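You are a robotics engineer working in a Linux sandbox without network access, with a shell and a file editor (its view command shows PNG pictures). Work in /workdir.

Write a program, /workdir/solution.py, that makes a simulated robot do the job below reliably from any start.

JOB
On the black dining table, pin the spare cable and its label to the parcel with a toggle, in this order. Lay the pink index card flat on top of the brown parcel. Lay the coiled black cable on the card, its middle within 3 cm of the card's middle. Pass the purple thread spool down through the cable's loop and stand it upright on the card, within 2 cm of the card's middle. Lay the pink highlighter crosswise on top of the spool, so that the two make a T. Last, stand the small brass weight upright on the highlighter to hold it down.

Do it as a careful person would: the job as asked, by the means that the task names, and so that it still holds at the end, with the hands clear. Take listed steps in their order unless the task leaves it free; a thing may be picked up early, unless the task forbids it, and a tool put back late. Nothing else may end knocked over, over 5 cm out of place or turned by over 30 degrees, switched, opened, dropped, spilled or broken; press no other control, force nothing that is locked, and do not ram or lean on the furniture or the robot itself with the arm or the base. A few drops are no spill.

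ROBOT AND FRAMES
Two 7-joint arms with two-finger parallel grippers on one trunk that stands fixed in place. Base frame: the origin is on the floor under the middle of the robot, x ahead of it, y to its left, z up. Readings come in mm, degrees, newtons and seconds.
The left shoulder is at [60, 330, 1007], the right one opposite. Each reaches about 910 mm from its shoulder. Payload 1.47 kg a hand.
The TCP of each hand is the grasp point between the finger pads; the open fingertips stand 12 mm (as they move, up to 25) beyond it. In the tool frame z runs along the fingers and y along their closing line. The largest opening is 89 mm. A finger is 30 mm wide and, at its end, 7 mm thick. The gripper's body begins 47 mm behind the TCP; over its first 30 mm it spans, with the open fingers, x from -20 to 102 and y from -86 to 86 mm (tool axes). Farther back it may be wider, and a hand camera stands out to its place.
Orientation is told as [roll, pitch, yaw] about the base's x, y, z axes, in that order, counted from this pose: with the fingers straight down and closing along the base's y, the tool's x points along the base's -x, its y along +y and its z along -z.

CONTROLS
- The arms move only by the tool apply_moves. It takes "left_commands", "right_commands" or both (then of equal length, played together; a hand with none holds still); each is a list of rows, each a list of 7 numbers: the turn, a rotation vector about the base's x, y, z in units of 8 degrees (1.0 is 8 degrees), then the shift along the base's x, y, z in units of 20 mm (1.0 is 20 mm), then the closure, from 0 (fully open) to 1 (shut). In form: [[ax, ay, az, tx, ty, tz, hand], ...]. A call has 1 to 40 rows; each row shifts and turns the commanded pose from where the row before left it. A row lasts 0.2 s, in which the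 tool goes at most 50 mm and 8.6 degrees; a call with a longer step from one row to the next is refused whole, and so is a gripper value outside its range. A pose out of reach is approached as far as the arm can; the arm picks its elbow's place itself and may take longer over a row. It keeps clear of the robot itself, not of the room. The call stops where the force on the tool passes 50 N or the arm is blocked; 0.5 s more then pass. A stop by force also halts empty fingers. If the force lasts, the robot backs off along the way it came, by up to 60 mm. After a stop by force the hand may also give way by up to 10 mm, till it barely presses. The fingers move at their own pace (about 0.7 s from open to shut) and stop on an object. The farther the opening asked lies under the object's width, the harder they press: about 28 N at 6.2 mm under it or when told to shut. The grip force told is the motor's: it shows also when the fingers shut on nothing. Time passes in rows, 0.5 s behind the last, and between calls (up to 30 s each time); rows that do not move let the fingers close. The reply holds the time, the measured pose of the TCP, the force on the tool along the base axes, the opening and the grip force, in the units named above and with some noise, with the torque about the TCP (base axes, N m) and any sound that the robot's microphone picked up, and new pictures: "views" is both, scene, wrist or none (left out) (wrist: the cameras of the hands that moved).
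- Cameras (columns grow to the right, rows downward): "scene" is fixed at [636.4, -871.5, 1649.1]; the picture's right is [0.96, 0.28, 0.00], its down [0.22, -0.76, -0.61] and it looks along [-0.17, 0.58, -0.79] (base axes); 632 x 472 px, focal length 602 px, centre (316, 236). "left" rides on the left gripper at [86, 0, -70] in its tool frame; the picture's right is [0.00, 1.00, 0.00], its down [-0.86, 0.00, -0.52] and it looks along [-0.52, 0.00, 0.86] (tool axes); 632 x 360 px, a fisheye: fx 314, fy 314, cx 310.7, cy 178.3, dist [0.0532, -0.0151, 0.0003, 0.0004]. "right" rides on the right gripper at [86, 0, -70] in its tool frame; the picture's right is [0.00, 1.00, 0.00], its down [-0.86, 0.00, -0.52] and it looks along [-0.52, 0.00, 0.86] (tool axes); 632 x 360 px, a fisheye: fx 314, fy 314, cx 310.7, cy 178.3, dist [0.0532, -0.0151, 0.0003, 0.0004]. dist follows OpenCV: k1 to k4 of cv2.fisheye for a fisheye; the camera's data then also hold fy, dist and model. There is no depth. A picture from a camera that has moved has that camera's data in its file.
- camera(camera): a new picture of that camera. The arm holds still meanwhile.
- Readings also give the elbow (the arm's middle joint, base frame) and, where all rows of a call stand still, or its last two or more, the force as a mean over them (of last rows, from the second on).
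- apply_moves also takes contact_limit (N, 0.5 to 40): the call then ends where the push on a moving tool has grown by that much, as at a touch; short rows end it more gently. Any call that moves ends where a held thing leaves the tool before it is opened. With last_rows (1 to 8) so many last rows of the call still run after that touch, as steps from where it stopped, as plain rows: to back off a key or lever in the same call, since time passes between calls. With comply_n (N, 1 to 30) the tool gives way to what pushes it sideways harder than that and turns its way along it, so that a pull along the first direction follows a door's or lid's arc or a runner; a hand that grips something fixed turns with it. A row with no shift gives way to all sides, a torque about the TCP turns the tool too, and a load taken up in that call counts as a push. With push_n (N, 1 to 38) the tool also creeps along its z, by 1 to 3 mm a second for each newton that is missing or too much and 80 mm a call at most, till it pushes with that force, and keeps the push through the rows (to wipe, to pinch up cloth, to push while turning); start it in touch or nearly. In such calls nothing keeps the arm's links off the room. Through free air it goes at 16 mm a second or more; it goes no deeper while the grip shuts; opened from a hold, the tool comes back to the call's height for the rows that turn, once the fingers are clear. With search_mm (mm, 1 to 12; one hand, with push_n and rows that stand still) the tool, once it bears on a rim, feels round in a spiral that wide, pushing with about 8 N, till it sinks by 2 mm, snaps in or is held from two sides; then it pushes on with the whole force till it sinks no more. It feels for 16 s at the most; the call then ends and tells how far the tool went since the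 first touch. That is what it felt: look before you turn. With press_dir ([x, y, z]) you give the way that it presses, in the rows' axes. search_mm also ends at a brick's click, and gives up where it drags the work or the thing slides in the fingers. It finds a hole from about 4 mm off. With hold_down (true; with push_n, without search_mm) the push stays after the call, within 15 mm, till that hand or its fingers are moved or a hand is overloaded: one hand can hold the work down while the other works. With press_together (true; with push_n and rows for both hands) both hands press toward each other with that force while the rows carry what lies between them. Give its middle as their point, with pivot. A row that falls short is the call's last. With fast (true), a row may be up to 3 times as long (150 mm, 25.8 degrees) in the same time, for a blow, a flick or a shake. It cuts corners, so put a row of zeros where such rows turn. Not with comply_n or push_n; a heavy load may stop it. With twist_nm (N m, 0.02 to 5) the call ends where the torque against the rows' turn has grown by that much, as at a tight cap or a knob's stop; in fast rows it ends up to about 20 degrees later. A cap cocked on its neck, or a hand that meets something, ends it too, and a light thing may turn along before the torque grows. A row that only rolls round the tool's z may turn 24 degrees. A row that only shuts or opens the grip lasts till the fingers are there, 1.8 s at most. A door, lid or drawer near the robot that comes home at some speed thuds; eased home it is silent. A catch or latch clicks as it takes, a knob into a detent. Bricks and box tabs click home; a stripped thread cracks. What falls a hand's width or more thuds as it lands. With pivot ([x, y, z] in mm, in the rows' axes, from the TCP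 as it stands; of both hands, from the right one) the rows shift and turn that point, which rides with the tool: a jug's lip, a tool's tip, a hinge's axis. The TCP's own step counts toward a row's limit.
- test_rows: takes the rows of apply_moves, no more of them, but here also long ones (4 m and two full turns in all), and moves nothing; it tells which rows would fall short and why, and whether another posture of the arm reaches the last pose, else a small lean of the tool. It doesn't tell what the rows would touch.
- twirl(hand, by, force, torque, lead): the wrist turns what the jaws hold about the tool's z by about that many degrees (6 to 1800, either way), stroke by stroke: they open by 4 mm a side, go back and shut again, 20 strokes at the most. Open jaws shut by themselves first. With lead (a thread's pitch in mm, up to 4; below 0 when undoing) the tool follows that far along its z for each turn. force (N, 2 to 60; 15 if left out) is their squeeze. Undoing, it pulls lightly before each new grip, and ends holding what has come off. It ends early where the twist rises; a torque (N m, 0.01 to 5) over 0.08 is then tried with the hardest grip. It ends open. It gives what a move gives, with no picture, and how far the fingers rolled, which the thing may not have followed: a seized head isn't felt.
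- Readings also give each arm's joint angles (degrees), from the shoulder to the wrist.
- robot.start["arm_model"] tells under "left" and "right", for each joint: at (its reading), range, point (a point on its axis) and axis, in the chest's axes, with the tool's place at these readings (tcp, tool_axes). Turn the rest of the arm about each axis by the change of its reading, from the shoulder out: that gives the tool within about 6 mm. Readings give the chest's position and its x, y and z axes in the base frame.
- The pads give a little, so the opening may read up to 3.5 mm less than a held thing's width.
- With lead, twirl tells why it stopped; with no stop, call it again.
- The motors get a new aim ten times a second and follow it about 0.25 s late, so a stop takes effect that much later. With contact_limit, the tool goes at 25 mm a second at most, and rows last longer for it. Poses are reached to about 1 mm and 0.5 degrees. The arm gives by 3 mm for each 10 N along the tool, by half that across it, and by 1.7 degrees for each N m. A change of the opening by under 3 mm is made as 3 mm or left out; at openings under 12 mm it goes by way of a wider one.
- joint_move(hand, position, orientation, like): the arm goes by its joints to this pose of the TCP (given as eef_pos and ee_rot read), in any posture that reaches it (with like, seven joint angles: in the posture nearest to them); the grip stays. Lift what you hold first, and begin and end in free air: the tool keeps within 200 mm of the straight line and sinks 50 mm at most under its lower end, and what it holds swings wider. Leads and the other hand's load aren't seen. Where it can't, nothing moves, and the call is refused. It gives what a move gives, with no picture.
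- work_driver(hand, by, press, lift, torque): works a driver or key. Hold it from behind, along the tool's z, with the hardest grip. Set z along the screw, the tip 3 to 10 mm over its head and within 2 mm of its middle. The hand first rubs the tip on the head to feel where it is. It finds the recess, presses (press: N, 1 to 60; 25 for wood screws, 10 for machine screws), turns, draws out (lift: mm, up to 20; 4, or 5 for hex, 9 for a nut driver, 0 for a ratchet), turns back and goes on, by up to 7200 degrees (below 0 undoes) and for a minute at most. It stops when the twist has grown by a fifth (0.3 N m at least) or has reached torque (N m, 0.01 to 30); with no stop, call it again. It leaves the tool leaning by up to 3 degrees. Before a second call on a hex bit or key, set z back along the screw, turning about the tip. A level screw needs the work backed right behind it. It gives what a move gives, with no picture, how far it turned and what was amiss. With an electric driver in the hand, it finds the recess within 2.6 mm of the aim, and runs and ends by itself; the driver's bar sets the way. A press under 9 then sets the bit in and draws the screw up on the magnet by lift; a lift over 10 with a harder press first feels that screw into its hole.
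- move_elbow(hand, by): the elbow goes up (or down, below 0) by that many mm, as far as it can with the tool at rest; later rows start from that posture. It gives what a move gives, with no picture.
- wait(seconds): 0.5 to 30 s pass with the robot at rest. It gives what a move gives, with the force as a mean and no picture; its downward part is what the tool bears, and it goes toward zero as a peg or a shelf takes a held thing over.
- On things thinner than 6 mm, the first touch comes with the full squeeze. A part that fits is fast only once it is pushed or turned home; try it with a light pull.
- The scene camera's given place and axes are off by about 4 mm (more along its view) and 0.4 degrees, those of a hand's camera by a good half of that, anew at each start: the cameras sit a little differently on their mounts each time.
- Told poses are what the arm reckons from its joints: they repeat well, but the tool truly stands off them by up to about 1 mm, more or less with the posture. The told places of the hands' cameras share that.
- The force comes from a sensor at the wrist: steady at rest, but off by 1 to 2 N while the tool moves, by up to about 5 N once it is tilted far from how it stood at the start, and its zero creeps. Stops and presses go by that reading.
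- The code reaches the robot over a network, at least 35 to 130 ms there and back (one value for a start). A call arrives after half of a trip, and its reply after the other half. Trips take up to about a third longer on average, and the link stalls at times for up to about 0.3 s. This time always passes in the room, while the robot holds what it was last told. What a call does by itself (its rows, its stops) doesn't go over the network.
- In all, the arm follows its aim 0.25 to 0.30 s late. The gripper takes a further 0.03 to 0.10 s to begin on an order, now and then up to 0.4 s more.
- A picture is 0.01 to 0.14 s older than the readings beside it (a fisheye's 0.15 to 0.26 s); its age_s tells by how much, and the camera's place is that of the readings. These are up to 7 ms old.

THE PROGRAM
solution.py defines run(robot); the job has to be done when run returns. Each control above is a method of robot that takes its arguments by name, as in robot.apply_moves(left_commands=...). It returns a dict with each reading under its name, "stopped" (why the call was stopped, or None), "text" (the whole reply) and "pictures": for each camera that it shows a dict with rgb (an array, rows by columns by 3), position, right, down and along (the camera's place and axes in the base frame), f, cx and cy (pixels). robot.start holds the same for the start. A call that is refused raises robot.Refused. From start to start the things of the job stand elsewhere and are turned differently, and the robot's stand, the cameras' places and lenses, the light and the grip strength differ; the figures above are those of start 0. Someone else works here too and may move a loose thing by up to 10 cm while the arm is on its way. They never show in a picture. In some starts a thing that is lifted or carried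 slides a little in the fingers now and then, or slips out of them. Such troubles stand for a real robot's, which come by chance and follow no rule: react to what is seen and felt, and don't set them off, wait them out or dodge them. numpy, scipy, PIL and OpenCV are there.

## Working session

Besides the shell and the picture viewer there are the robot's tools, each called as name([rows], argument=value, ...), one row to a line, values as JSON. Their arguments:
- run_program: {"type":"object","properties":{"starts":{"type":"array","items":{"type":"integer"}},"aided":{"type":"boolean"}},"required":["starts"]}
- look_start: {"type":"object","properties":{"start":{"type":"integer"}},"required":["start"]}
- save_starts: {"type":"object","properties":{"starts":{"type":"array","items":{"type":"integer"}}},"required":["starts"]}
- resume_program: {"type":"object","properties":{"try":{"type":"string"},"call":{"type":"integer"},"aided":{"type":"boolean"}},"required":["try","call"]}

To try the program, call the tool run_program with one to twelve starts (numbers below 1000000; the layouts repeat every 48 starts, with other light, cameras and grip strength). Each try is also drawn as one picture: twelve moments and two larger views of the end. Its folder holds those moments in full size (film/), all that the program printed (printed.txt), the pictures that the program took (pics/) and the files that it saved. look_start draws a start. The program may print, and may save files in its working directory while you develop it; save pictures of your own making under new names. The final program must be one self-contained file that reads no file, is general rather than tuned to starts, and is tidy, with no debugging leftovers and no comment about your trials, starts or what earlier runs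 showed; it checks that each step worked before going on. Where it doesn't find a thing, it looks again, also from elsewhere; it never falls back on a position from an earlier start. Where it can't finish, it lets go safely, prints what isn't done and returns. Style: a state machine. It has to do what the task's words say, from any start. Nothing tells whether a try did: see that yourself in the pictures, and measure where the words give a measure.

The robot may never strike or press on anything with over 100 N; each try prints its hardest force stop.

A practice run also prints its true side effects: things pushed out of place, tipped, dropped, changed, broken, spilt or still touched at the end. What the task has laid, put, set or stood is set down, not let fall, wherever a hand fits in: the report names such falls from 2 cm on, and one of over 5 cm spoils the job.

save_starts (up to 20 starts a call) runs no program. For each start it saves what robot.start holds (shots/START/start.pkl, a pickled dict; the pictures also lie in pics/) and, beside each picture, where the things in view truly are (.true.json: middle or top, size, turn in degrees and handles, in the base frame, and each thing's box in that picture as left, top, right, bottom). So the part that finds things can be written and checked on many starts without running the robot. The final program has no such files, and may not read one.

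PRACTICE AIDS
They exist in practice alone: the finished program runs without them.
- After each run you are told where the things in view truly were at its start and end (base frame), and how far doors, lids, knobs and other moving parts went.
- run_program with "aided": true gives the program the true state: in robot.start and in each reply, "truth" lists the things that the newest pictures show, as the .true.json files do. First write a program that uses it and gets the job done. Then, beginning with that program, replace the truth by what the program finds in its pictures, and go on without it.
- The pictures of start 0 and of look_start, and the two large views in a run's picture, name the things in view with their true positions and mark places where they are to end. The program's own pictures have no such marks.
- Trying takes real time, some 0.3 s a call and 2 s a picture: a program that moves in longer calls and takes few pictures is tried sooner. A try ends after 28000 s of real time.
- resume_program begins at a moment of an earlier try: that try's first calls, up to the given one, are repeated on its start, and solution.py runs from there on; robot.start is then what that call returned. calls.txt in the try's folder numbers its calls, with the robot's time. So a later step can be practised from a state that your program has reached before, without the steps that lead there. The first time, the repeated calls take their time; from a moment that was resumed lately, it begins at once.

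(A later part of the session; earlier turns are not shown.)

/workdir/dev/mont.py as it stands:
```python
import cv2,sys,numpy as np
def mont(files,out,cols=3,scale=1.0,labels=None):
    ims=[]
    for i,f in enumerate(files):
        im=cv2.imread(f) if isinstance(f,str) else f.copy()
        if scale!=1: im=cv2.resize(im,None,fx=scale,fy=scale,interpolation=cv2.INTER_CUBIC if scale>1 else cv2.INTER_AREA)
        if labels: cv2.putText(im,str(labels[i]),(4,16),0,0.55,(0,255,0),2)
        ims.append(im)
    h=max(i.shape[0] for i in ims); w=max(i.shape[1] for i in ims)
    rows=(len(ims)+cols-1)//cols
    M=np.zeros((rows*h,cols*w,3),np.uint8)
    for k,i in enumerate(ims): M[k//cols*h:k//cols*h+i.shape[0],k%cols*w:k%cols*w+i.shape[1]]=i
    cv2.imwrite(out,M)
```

View /workdir/view/a.png

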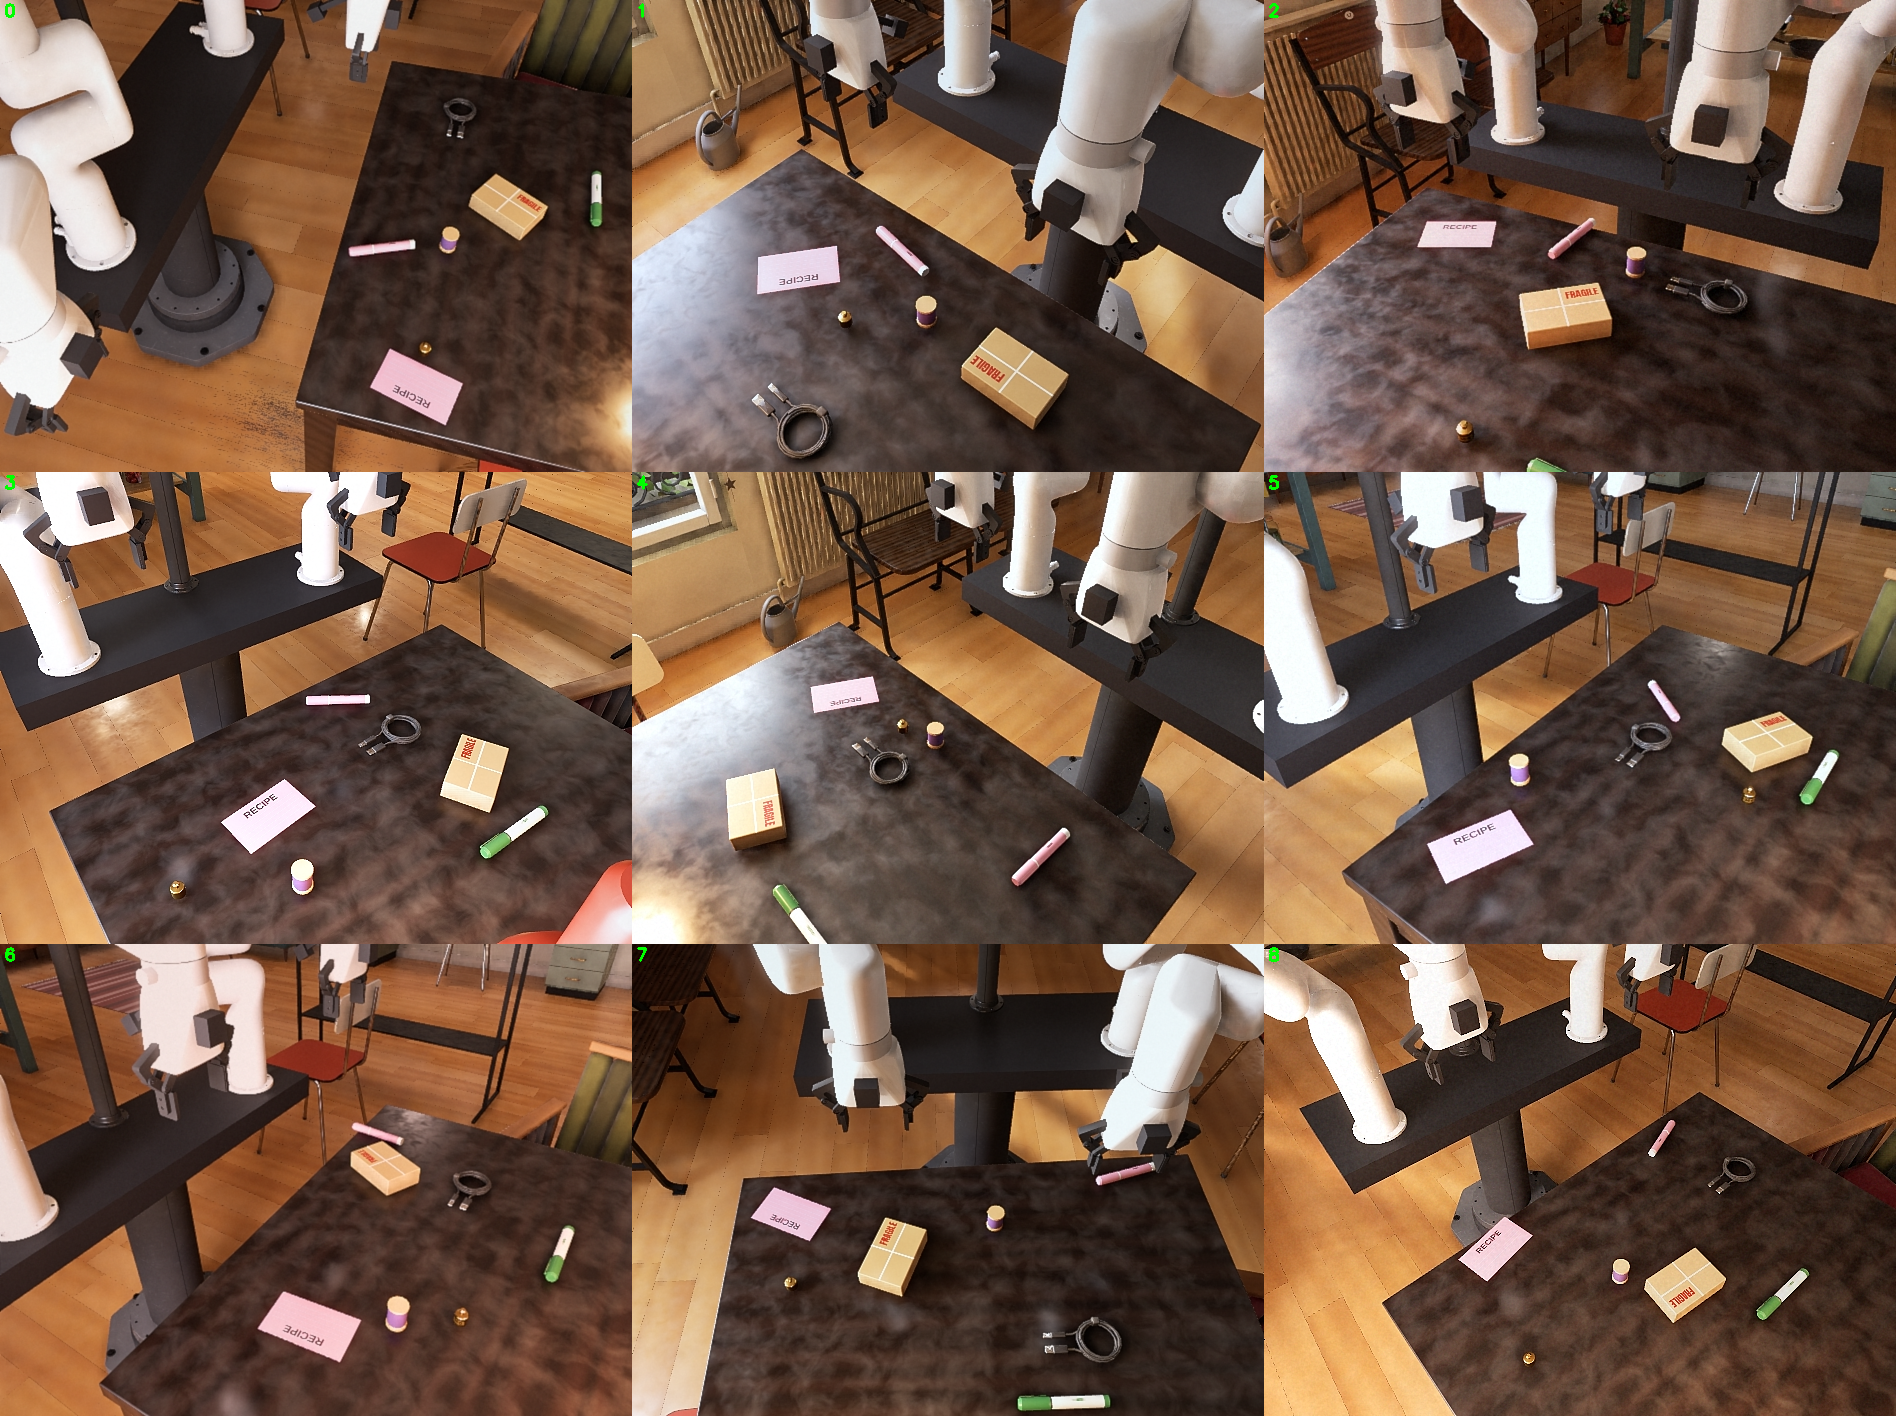

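View /workdir/view/b.png

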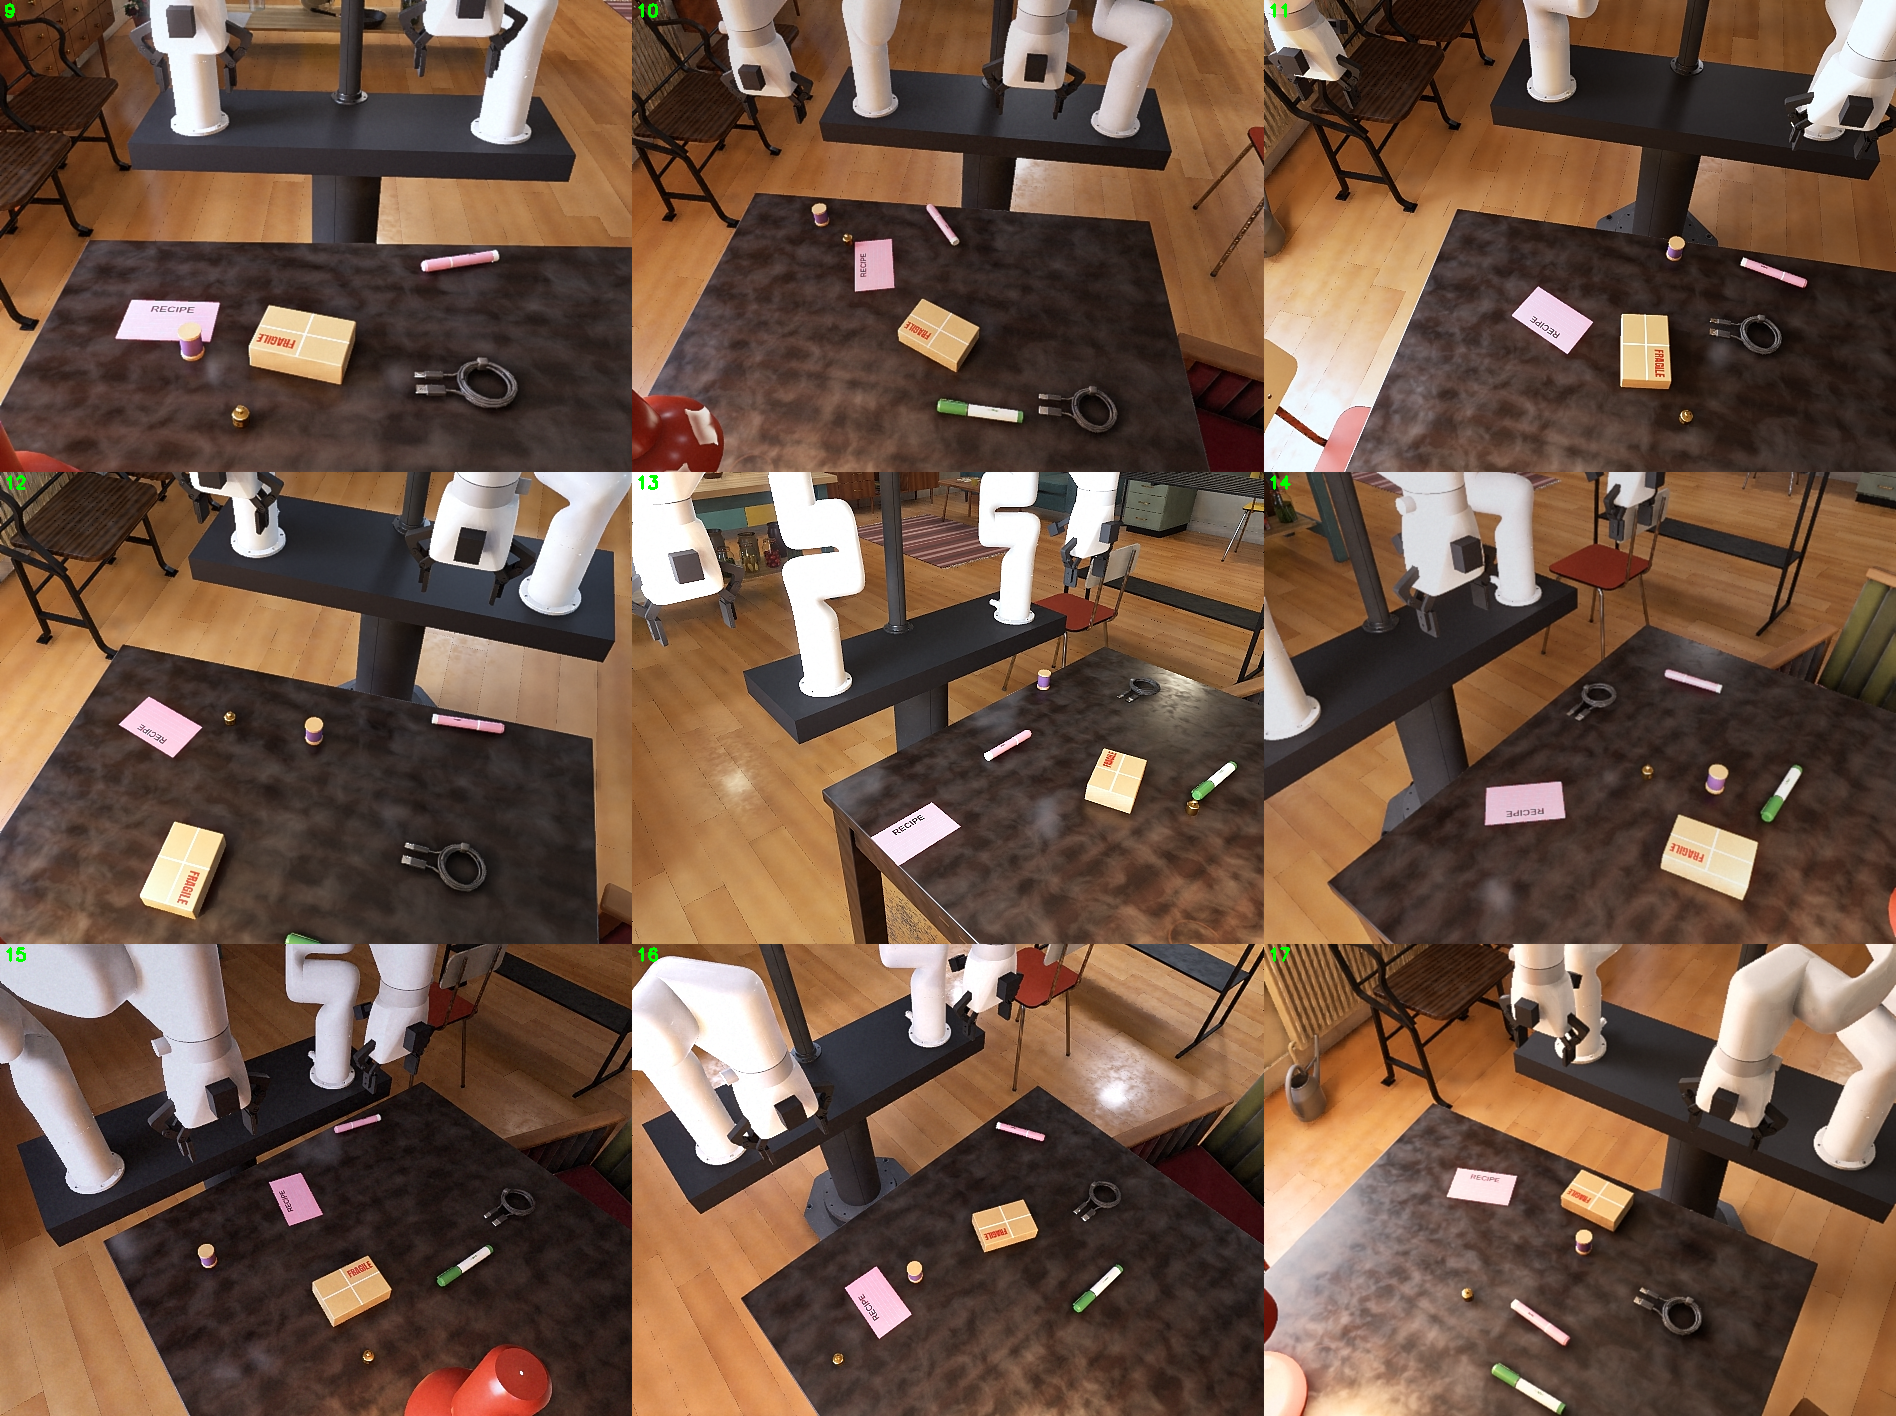

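save_starts(starts=[40,41,42,43,44,45,46,47])

```text
shots/40: start.pkl, pics/000_scene.true.json, pics/000_right.true.json, pics/000_left.true.json
shots/41: start.pkl, pics/000_scene.true.json, pics/000_right.true.json, pics/000_left.true.json
shots/42: start.pkl, pics/000_scene.true.json, pics/000_right.true.json, pics/000_left.true.json
shots/43: start.pkl, pics/000_scene.true.json, pics/000_right.true.json, pics/000_left.true.json
shots/44: start.pkl, pics/000_scene.true.json, pics/000_right.true.json, pics/000_left.true.json
shots/45: start.pkl, pics/000_scene.true.json, pics/000_right.true.json, pics/000_left.true.json
shots/46: start.pkl, pics/000_scene.true.json, pics/000_right.true.json, pics/000_left.true.json
shots/47: start.pkl, pics/000_scene.true.json, pics/000_right.true.json, pics/000_left.true.json
```

```bash
cd /workdir; python3 - <<'E'
import json,pickle,sys
sys.path.insert(0,'dev')
from mont import *
for i in range(20,48):
    t=json.load(open(f'shots/{i}/pics/000_scene.true.json'))
    s=pickle.load(open(f'shots/{i}/start.pkl','rb'))
    print(i,' | '.join('%s %d,%d,%d'%(th['name'].split()[-1],th['centre'][0],th['centre'][1],th['yaw']) for th in t['things']))
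mont(['shots/%d/pics/000_scene.png'%i for i in range(18,34)],'view/a.png',4,0.75,list(range(18,34)))
mont(['shots/%d/pics/000_scene.png'%i for i in range(34,48)],'view/b.png',4,0.75,list(range(34,48)))
ims=[]
for i in [1,2,9,12]:
    t=json.load(open(f'shots/{i}/pics/000_scene.true.json'))
    im=cv2.imread(f'shots/{i}/pics/000_scene.png')
    im=cv2.copyMakeBorder(im,70,70,70,70,0)
    for th in t['things'][:6]:
        b=th['box']; cx=(b[0]+b[2])//2+70; cy=(b[1]+b[3])//2+70
        r=60 if th['size'][0]>50 else 25
        ims.append(cv2.resize(im[cy-r:cy+r,cx-r:cx+r],(320,320),interpolation=cv2.INTER_CUBIC))
mont(ims,'view/c.png',6)
E
```

```text
20 card 600,24,-176 | parcel 793,62,113 | cable 737,286,-90 | spool 722,-180,-81 | highlighter 660,181,97 | weight 606,-209,3
21 card 580,-316,-17 | parcel 685,-31,163 | cable 666,107,-90 | spool 504,125,-96 | highlighter 439,181,83 | weight 743,-169,-127
22 card 498,-242,176 | parcel 817,65,-178 | cable 806,318,-90 | spool 570,-46,52 | highlighter 658,-98,61 | weight 783,-176,55
23 card 661,-176,-113 | parcel 791,144,105 | cable 639,172,-90 | spool 796,36,-51 | highlighter 519,-61,102 | weight 585,-241,88
24 card 804,-172,10 | parcel 768,17,96 | cable 426,281,-90 | spool 433,33,-14 | highlighter 548,-148,-1 | weight 720,-225,81
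25 card 576,-346,-99 | parcel 755,-58,98 | cable 512,254,-90 | spool 485,-66,90 | highlighter 532,93,127 | weight 601,-72,158
26 card 535,-70,22 | parcel 781,65,159 | cable 512,315,-90 | spool 693,-118,-76 | highlighter 522,24,-21 | weight 693,-322,19
27 card 574,-251,-163 | parcel 805,-6,22 | cable 813,229,-90 | spool 532,202,107 | highlighter 580,71,119 | weight 674,-317,-174
28 card 590,-316,-32 | parcel 819,-73,-173 | cable 726,279,-90 | spool 443,-58,-104 | highlighter 537,96,72 | weight 778,16,83
29 card 489,-334,-13 | parcel 600,-171,-168 | cable 827,316,-90 | spool 563,-16,3 | highlighter 454,8,-139 | weight 732,76,106 | pen 851,140,-90
30 card 516,-298,17 | parcel 712,-197,175 | cable 810,57,-90 | spool 674,-54,-132 | highlighter 577,-27,16 | weight 721,-426,-141
31 card 543,-249,-21 | parcel 751,150,-91 | cable 585,218,-90 | spool 432,-15,-126 | highlighter 488,108,54 | weight 811,61,50
32 card 594,-377,-173 | parcel 727,-126,-53 | cable 531,254,-90 | spool 783,18,-102 | highlighter 491,106,-64 | weight 597,-262,1 | pen 901,90,-90
33 card 435,-188,114 | parcel 736,-136,114 | cable 709,210,-90 | spool 469,44,-112 | highlighter 460,175,132 | weight 832,-118,-145 | pen 851,90,-90
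34 card 574,-233,-135 | parcel 850,-107,178 | cable 887,252,-90 | spool 482,-23,-32 | highlighter 566,89,-176 | weight 862,-187,-76
35 card 620,42,-144 | parcel 782,-127,-25 | cable 491,135,-90 | spool 593,193,169 | highlighter 601,317,25 | weight 779,114,-138
36 card 604,-67,51 | parcel 727,67,-175 | cable 594,234,-90 | spool 755,-165,109 | highlighter 452,-31,122 | weight 822,-89,100
37 card 537,-245,-52 | parcel 782,-55,87 | cable 627,-67,-90 | spool 490,-89,14 | highlighter 548,180,-65 | weight 562,11,10
38 card 617,-387,-28 | parcel 764,-1,-77 | cable 665,86,-90 | spool 575,-249,113 | highlighter 462,159,-170 | weight 470,-147,26
39 card 453,-373,-123 | parcel 700,-63,-59 | cable 777,185,-90 | spool 618,-216,-128 | highlighter 551,234,-56 | weight 739,-237,-114
40 card 669,-364,97 | parcel 664,-166,86 | cable 679,78,-90 | spool 544,-262,101 | highlighter 521,69,116 | weight 891,-183,85
41 card 556,-415,-26 | parcel 719,-39,-67 | cable 734,183,-90 | spool 586,-204,26 | highlighter 505,55,-3 | weight 860,-31,115
42 card 469,-357,33 | parcel 674,-58,149 | cable 508,162,-90 | spool 420,26,54 | highlighter 446,-46,-170 | weight 740,-187,-8
43 card 469,-224,135 | parcel 736,1,18 | cable 685,205,-90 | spool 565,105,39 | highlighter 423,278,89 | weight 644,-200,46
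44 card 427,-295,85 | parcel 637,-122,70 | cable 776,-45,-90 | spool 577,132,-145 | highlighter 515,264,81 | weight 593,-328,37
45 card 618,-308,133 | parcel 727,-101,-46 | cable 709,226,-90 | spool 618,-13,-105 | highlighter 554,134,142 | weight 817,1,-180
46 card 579,-271,-56 | parcel 508,138,-34 | cable 498,355,-90 | spool 629,-21,43 | highlighter 666,266,-67 | weight 486,-5,79
47 card 569,-253,77 | parcel 843,145,-72 | cable 816,-100,-90 | spool 792,-229,69 | highlighter 613,217,-8 | weight 847,27,24
```

View /workdir/view/c.png

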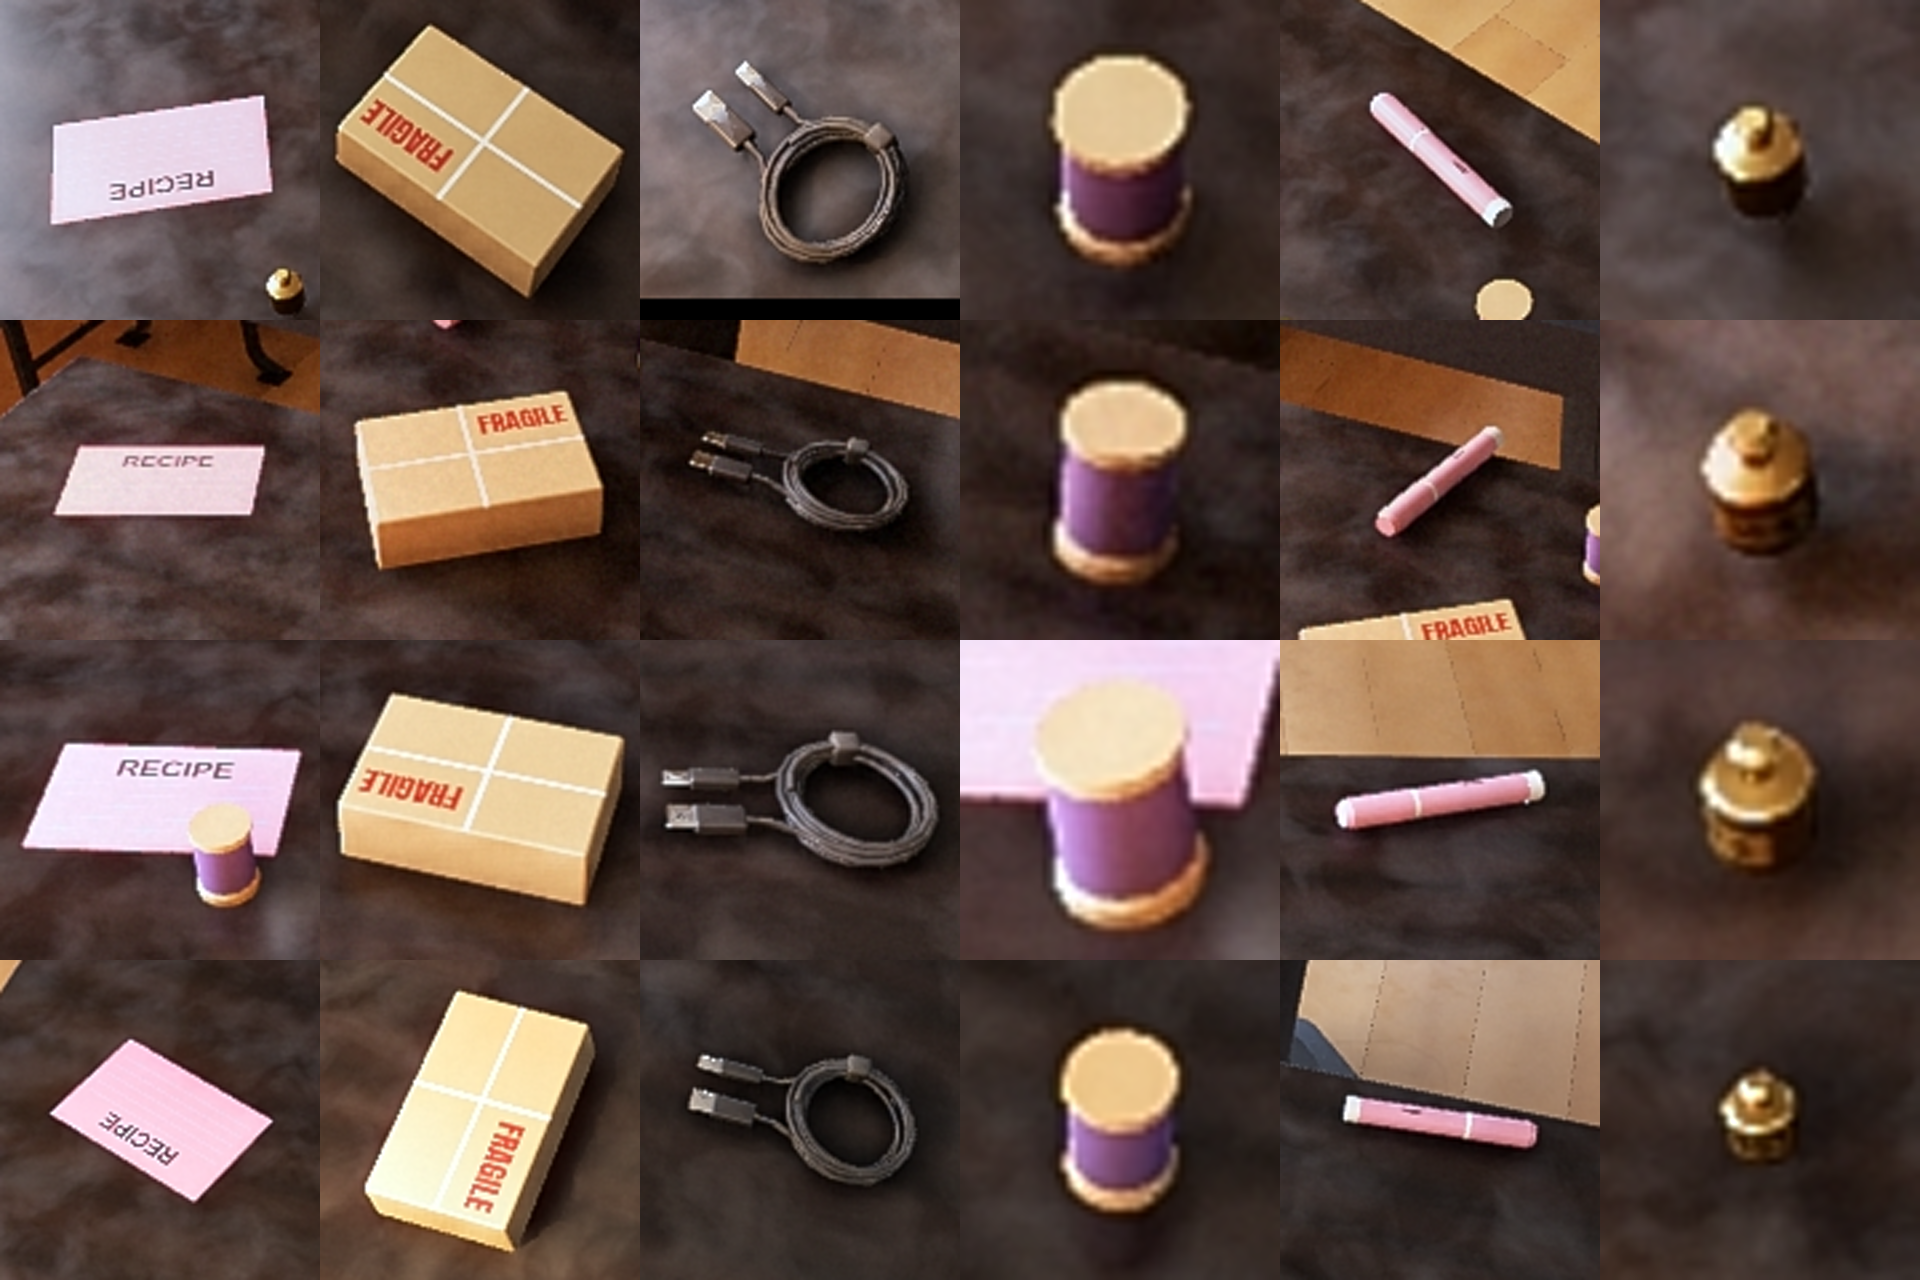

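View /workdir/view/a.png

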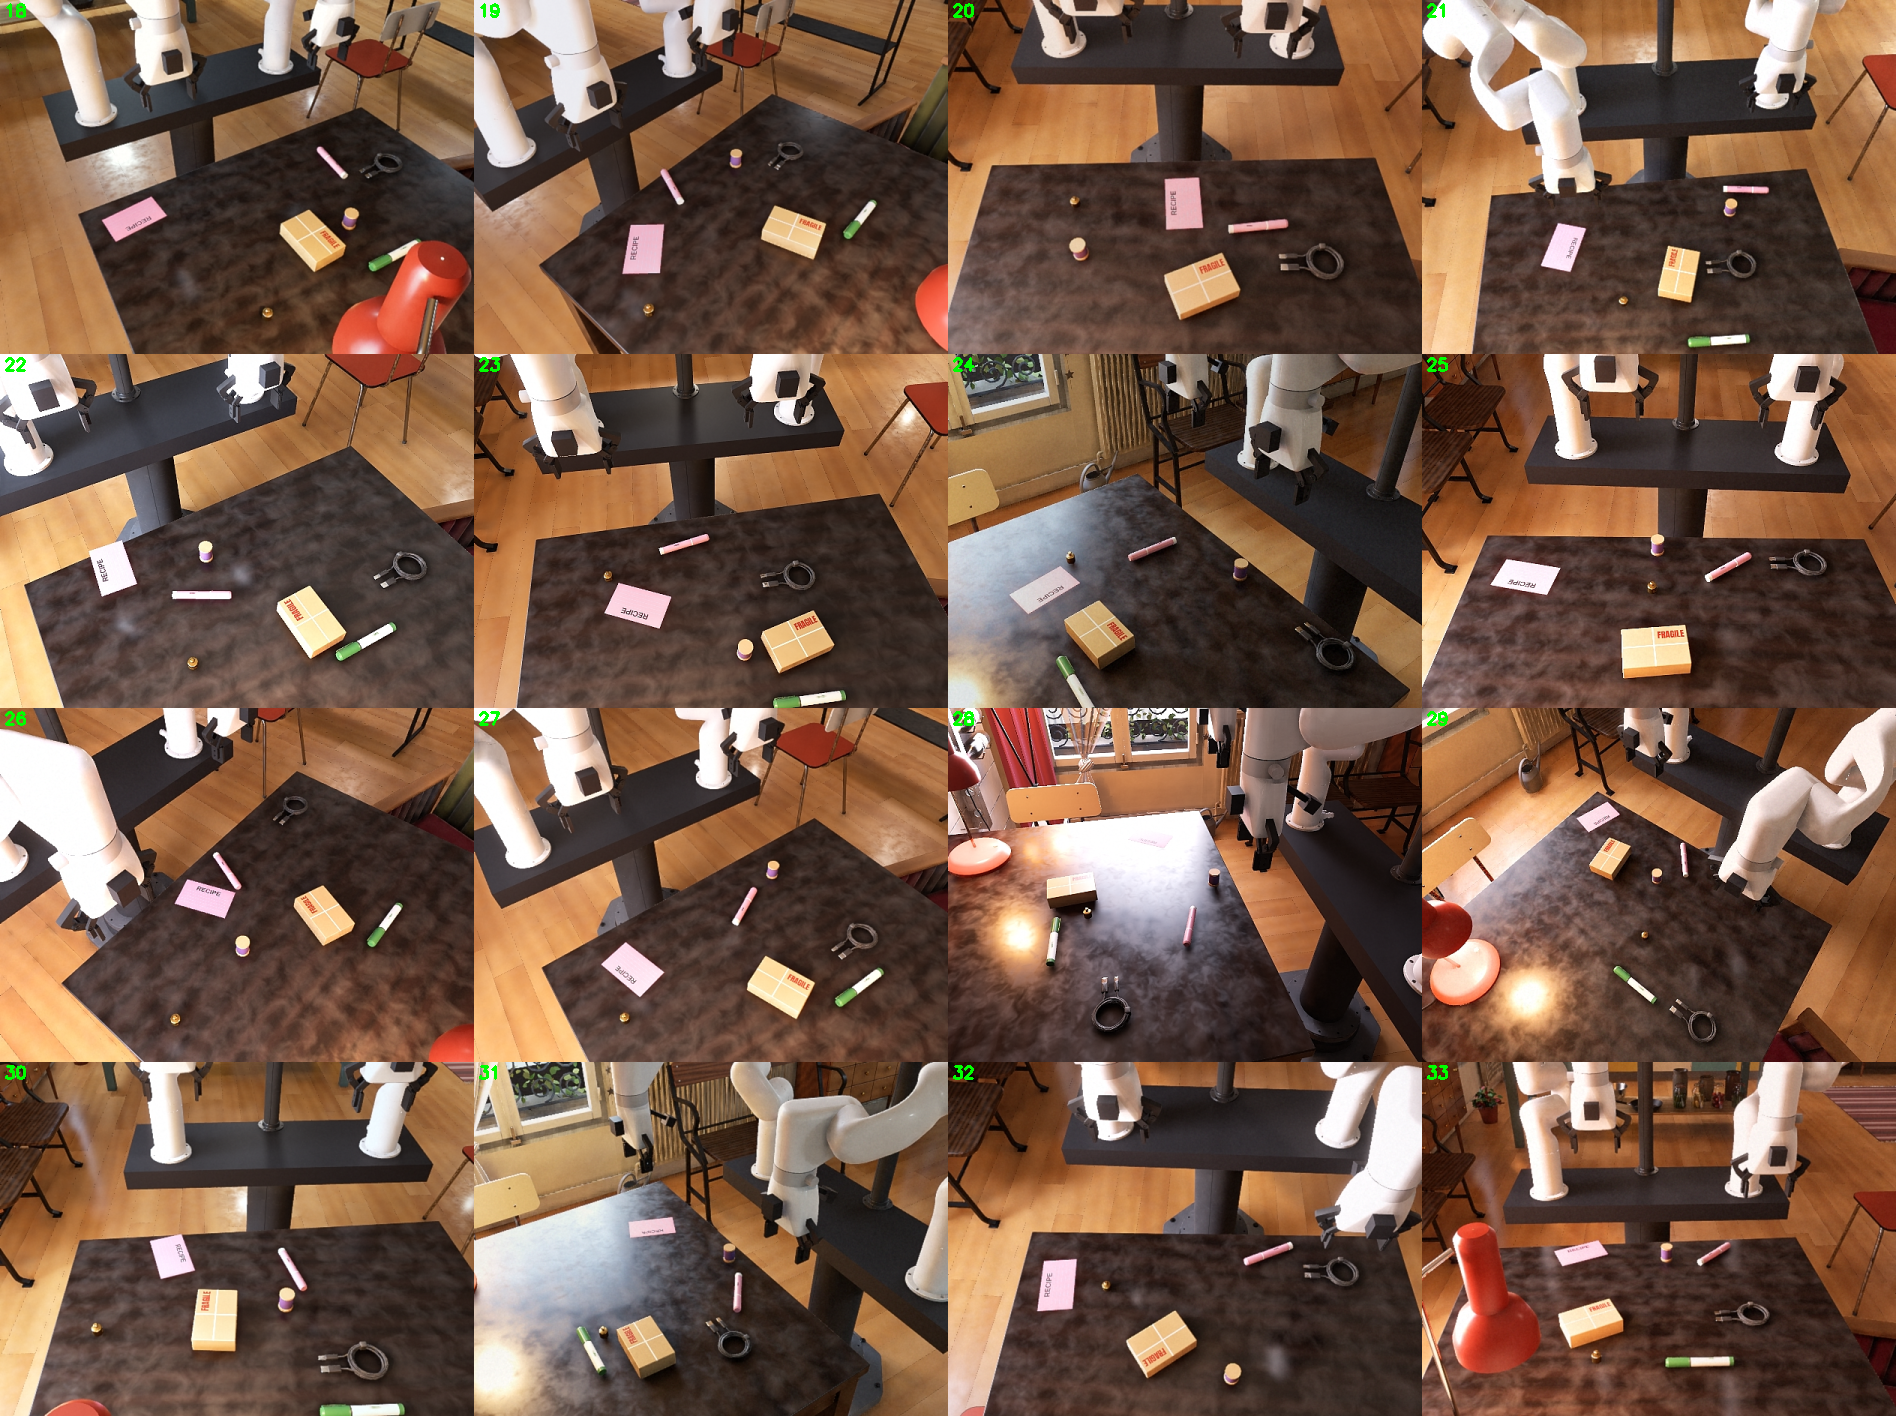

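```bash
cd /workdir
cat > dev/lib0.py <<'E'
import numpy as np, cv2, pickle, json, time, os
from scipy.spatial.transform import Rotation as Rot
R0=np.diag([-1.,1.,-1.])
Z=np.array([0,0,1.])
def rpy2R(r): return Rot.from_euler('xyz',r,degrees=True).as_matrix()@R0
def R2rpy(R): return Rot.from_matrix(R@R0).as_euler('xyz',degrees=True)
def lean_R(psi,th,roll=0):
    psi,th=np.radians([psi,th]); h=np.array([np.cos(psi),np.sin(psi),0])
    z=h*np.sin(th)-Z*np.cos(th); x=h*np.cos(th)+Z*np.sin(th)
    return np.column_stack([x,np.cross(z,x),z])@Rot.from_euler('z',roll,degrees=True).as_matrix()
def tip(gap): 
    s=35.465-(88.9-gap)/2
    return 12+np.sqrt(55**2-s*s)-42.04
class Bot:
    def __init__(s,robot):
        s.r=robot; s.last=robot.start; s.grip={'left':0.,'right':0.}; s.pics=[]; s.truth={}
        s.note(robot.start)
    def note(s,o):
        if 'left_eef_pos' in o: s.last=o
        for t in o.get('truth',[]) or []:
            s.truth[t['name']]=t
        for c,p in (o.get('pictures') or {}).items():
            s.pics.append(dict(cam=c,pic=p,read={k:v for k,v in s.last.items() if k not in('pictures','text','arm_model')},truth=o.get('truth')))
        return o
    def pose(s,h): return np.array(s.last[h+'_eef_pos'],float),rpy2R(s.last[h+'_ee_rot'])
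    def rows(s,p0,Ra,p1,Rb,g,step=40,turn=8):
        rv=Rot.from_matrix(Rb@Ra.T).as_rotvec(degrees=True); d=np.array(p1,float)-p0
        n=int(max(1,np.ceil(np.linalg.norm(d)/step),np.ceil(np.linalg.norm(rv)/turn)))
        return [list(rv/n/8)+list(d/n/20)+[g] for _ in range(n)]
    def send(s,h,rows,**kw):
        for i in range(0,len(rows),40):
            o=s.note(s.r.apply_moves(**{h+'_commands':[[float(x) for x in r] for r in rows[i:i+40]]},**kw))
            if o['stopped']: print('  stopped',o['stopped']); break
        return o
    def go(s,h,p,R=None,step=40,turn=8,**kw):
        p0,Ra=s.pose(h)
        if R is None: R=Ra
        o=s.send(h,s.rows(p0,Ra,p,R,s.grip[h],step,turn),**kw)
        p1,Rb=s.pose(h)
        print('go',h,np.round(p,1),'err',np.round(p1-p,1),round(np.degrees(Rot.from_matrix(Rb@R.T).magnitude()),2),'q',o[h+'_joint angles'],'F',o[h+'_ft_force'],'gap',o[h+'_finger_gap'],'t',o['clock'])
        return o
    def jgo(s,h,p,R,like=None):
        kw={} if like is None else dict(like=[float(x) for x in like])
        o=s.note(s.r.joint_move(hand=h,position=[float(x) for x in p],orientation=[float(x) for x in R2rpy(R)],**kw))
        p1,Rb=s.pose(h)
        print('jgo',h,np.round(p,1),'err',np.round(p1-p,1),round(np.degrees(Rot.from_matrix(Rb@R.T).magnitude()),2),'q',o[h+'_joint angles'],o['stopped'],'t',o['clock'])
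        return o
    def hand(s,h,g):
        s.grip[h]=g
        o=s.send(h,[[0]*6+[g]])
        print('hand',h,round(g,3),o[h+'_finger_gap'],o[h+'_grasp_force'],'t',o['clock'])
        return o
    def cam(s,c): return s.note(s.r.camera(camera=c))
    def save(s): pickle.dump(s.pics,open('pics.pkl','wb'))
E
cat > dev/e1.py <<'E'
def run(robot):
    print(os.getcwd(), os.listdir('.'), os.path.exists('/workdir/dev'))
    b=Bot(robot)
    print(list(robot.start.keys())); print(robot.start.get('truth'))
    T={k:np.array(v['centre']) for k,v in b.truth.items()}
    o=b.jgo('right',[500,-300,1050],lean_R(0,31),like=[0,0,0,110,0,60,0]); print(o['text'])
    b.jgo('left',[500,250,1050],lean_R(0,31),like=[0,0,0,110,0,60,0])
    o=b.cam('right'); print(o.keys(), o['text']); b.cam('left')
    for g in [.1,.3,.5,.7,.85,.92,1]:
        b.hand('left',g)
    b.cam('left')
    b.hand('left',0)
    p=T['highlighter']; b.go('left',p+[0,0,60],lean_R(-32,31)); b.cam('left')
    b.go('left',p+[0,0,60],lean_R(58,31)); b.cam('left')
    b.go('left',p+[0,0,25],lean_R(58,31)); b.cam('left')
    p=T['coiled cable']; b.go('left',p+[0,0,120],lean_R(0,31)); b.go('left',p+[0,10,50],lean_R(0,31)); b.cam('left')
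    p=T['small parcel']; b.go('left',p+[0,0,120],lean_R(-15,31)); b.cam('left')
    b.go('left',[500,250,1050],lean_R(0,31))
    p=T['brass weight']; b.go('right',p+[0,0,100],lean_R(0,31)); b.cam('right');b.go('right',p+[0,0,35],lean_R(0,31)); b.cam('right')
    p=T['thread spool']; b.go('right',p+[0,0,100],lean_R(0,31)); b.cam('right');b.go('right',p+[0,0,45],lean_R(0,31)); b.cam('right')
    p=T['index card']; b.go('right',p+[0,0,120],lean_R(0,31)); b.cam('right')
    r=robot.test_rows(right_commands=[[0,0,0,20,0,0,0]]); print(r)
    b.save()
E
cat dev/lib0.py dev/e1.py > solution.py
```

```text
(no output)
```

run_program(starts=[3], aided=true)

```text
start 3: the program ran to its end; ended at 40 s after 36 calls; force stops 0; side effects: none; picture: runs/004_start3/film.png
truly, at the start (base frame, mm): index card middle [658.0, -193.0, 741.0], turned 97.0 degrees; small parcel middle [790.0, 125.0, 757.0], turned 119.0 degrees; coiled cable middle [636.0, 82.0, 747.0], turned -90.0 degrees; thread spool middle [787.0, -216.0, 760.0], turned -99.0 degrees; highlighter middle [506.0, 54.0, 748.0], turned -122.0 degrees; brass weight middle [700.0, -363.0, 753.0], turned -126.0 degrees
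truly, at the end (base frame, mm): index card middle [658.0, -193.0, 741.0], turned 97.0 degrees; small parcel middle [790.0, 125.0, 757.0], turned 119.0 degrees; coiled cable middle [636.0, 82.0, 747.0], turned -90.0 degrees; thread spool middle [787.0, -216.0, 760.0], turned -99.0 degrees; highlighter middle [506.0, 54.0, 748.0], turned -122.0 degrees; brass weight middle [700.0, -363.0, 753.0], turned -126.0 degrees; marker pen middle [901.0, 90.0, 749.0], turned -90.0 degrees
truly, parts that move: reading lamp switch slides from 0 (shut) to 4 (open) mm: -0 at the start, -0 to -0 on the way, -0 at the end; reading lamp head turns from -50 (shut) to 0 (open) degrees: 0 at the start, 0 to 0 on the way, 0 at the end
, 115.5, 21.0, 14.6, 14.9] F [-0.1, -1.0, 1.2] gap 88.8 t 26.0
go left [636.  92. 797.] err [-0.2  0.5 -0.9] 0.1 q [59.2, 38.1, -33.4, 116.5, 25.7, 4.8, 11.3] F [-0.3, -1.0, 1.4] gap 88.8 t 27.0
go left [790. 125. 877.] err [-0.6 -0.3  0. ] 0.48 q [29.0, 45.4, -17.2, 80.3, 21.5, 26.0, -12.0] F [0.0, -1.2, 1.5] gap 88.8 t 28.7
go left [ 500  250 1050] err [ 0.4 -0.7 -0.2] 0.35 q [45.7, -31.2, -29.1, 139.5, -35.4, 42.2, 37.6] F [-0.3, -1.2, 1.3] gap 88.8 t 32.0
go right [ 700. -363.  853.] err [-0.2  0.6 -0.3] 0.28 q [13.9, 27.5, -15.2, 113.8, 33.4, 10.1, -29.0] F [-0.1, -0.2, -0.1] gap 88.8 t 34.4
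go right [ 700. -363.  788.] err [-0.2 -0.4  0.6] 0.3 q [4.6, 35.2, -3.7, 112.5, 39.0, 1.7, -36.3] F [-0.2, 0.0, 0.1] gap 88.8 t 35.6
go right [ 787. -216.  860.] err [-0.1  0.8  0.3] 0.33 q [32.5, 45.4, -28.1, 87.2, 28.3, 22.9, -6.3] F [-0.5, 0.0, 0.0] gap 88.8 t 37.4
go right [ 787. -216.  805.] err [0.5 0.  0. ] 0.41 q [29.6, 50.5, -23.4, 87.2, 30.6, 16.2, -8.4] F [-0.2, 0.3, 0.3] gap 88.8 t 38.5
go right [ 658. -193.  861.] err [-0.6 -0.5 -0.2] 0.28 q [49.9, 26.2, -34.8, 120.6, 25.4, 8.7, -2.5] F [-0.4, -0.1, -0.2] gap 88.8 t 40.0
{'stopped': None, 'text': 'right hand would fall short: row 1 (row 1: the arm is stretched; short by 171.0 mm and 0.0 degrees; no clear posture reaches the last pose from here)', 'right hand would fall short': 'row 1 (row 1: the arm is stretched; short by 171.0 mm and 0.0 degrees; no clear posture reaches the last pose from here)', 'truth': [{'name': 'index card', 'centre': [658.0, -193.0, 741.0], 'size': [127.0, 76.0, 2.0], 'yaw': 97.0, 'tilt': 0, 'foot_top_z': [740.0, 742.0]}, {'name': 'small parcel', 'centre': [790.0, 125.0, 757.0], 'size': [120.0, 80.0, 35.0], 'yaw': 119.0, 'tilt': 0, 'foot_top_z': [740.0, 775.0]}, {'name': 'coiled cable', 'centre': [636.0, 82.0, 747.0], 'size': [112.0, 69.0, 14.0], 'yaw': -90.0, 'tilt': 0, 'foot_top_z': [740.0, 754.0]}, {'name': 'thread spool', 'centre': [787.0, -216.0, 760.0], 'size': [30.0, 29.0, 40.0], 'yaw': -99.0, 'tilt': 0, 'foot_top_z': [740.0, 780.0]}, {'name': 'highlighter', 'centre': [506.0, 54.0, 748.0], 'size': [122.0, 17.0, 17.0], 'yaw': -122.0, 'tilt': 0, 'foot_top_z': [740.0, 757.0]}, {'name': 'brass weight', 'centre': [700.0, -363.0, 753.0], 'size': [19.0, 19.0, 27.0], 'yaw': -126.0, 'tilt': 0, 'foot_top_z': [740.0, 767.0]}, {'name': 'marker pen', 'centre': [901.0, 90.0, 749.0], 'size':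 [135.0, 20.0, 18.0], 'yaw': -90.0, 'tilt': 0, 'foot_top_z': [740.0, 758.0]}], 'pictures': {}}
```

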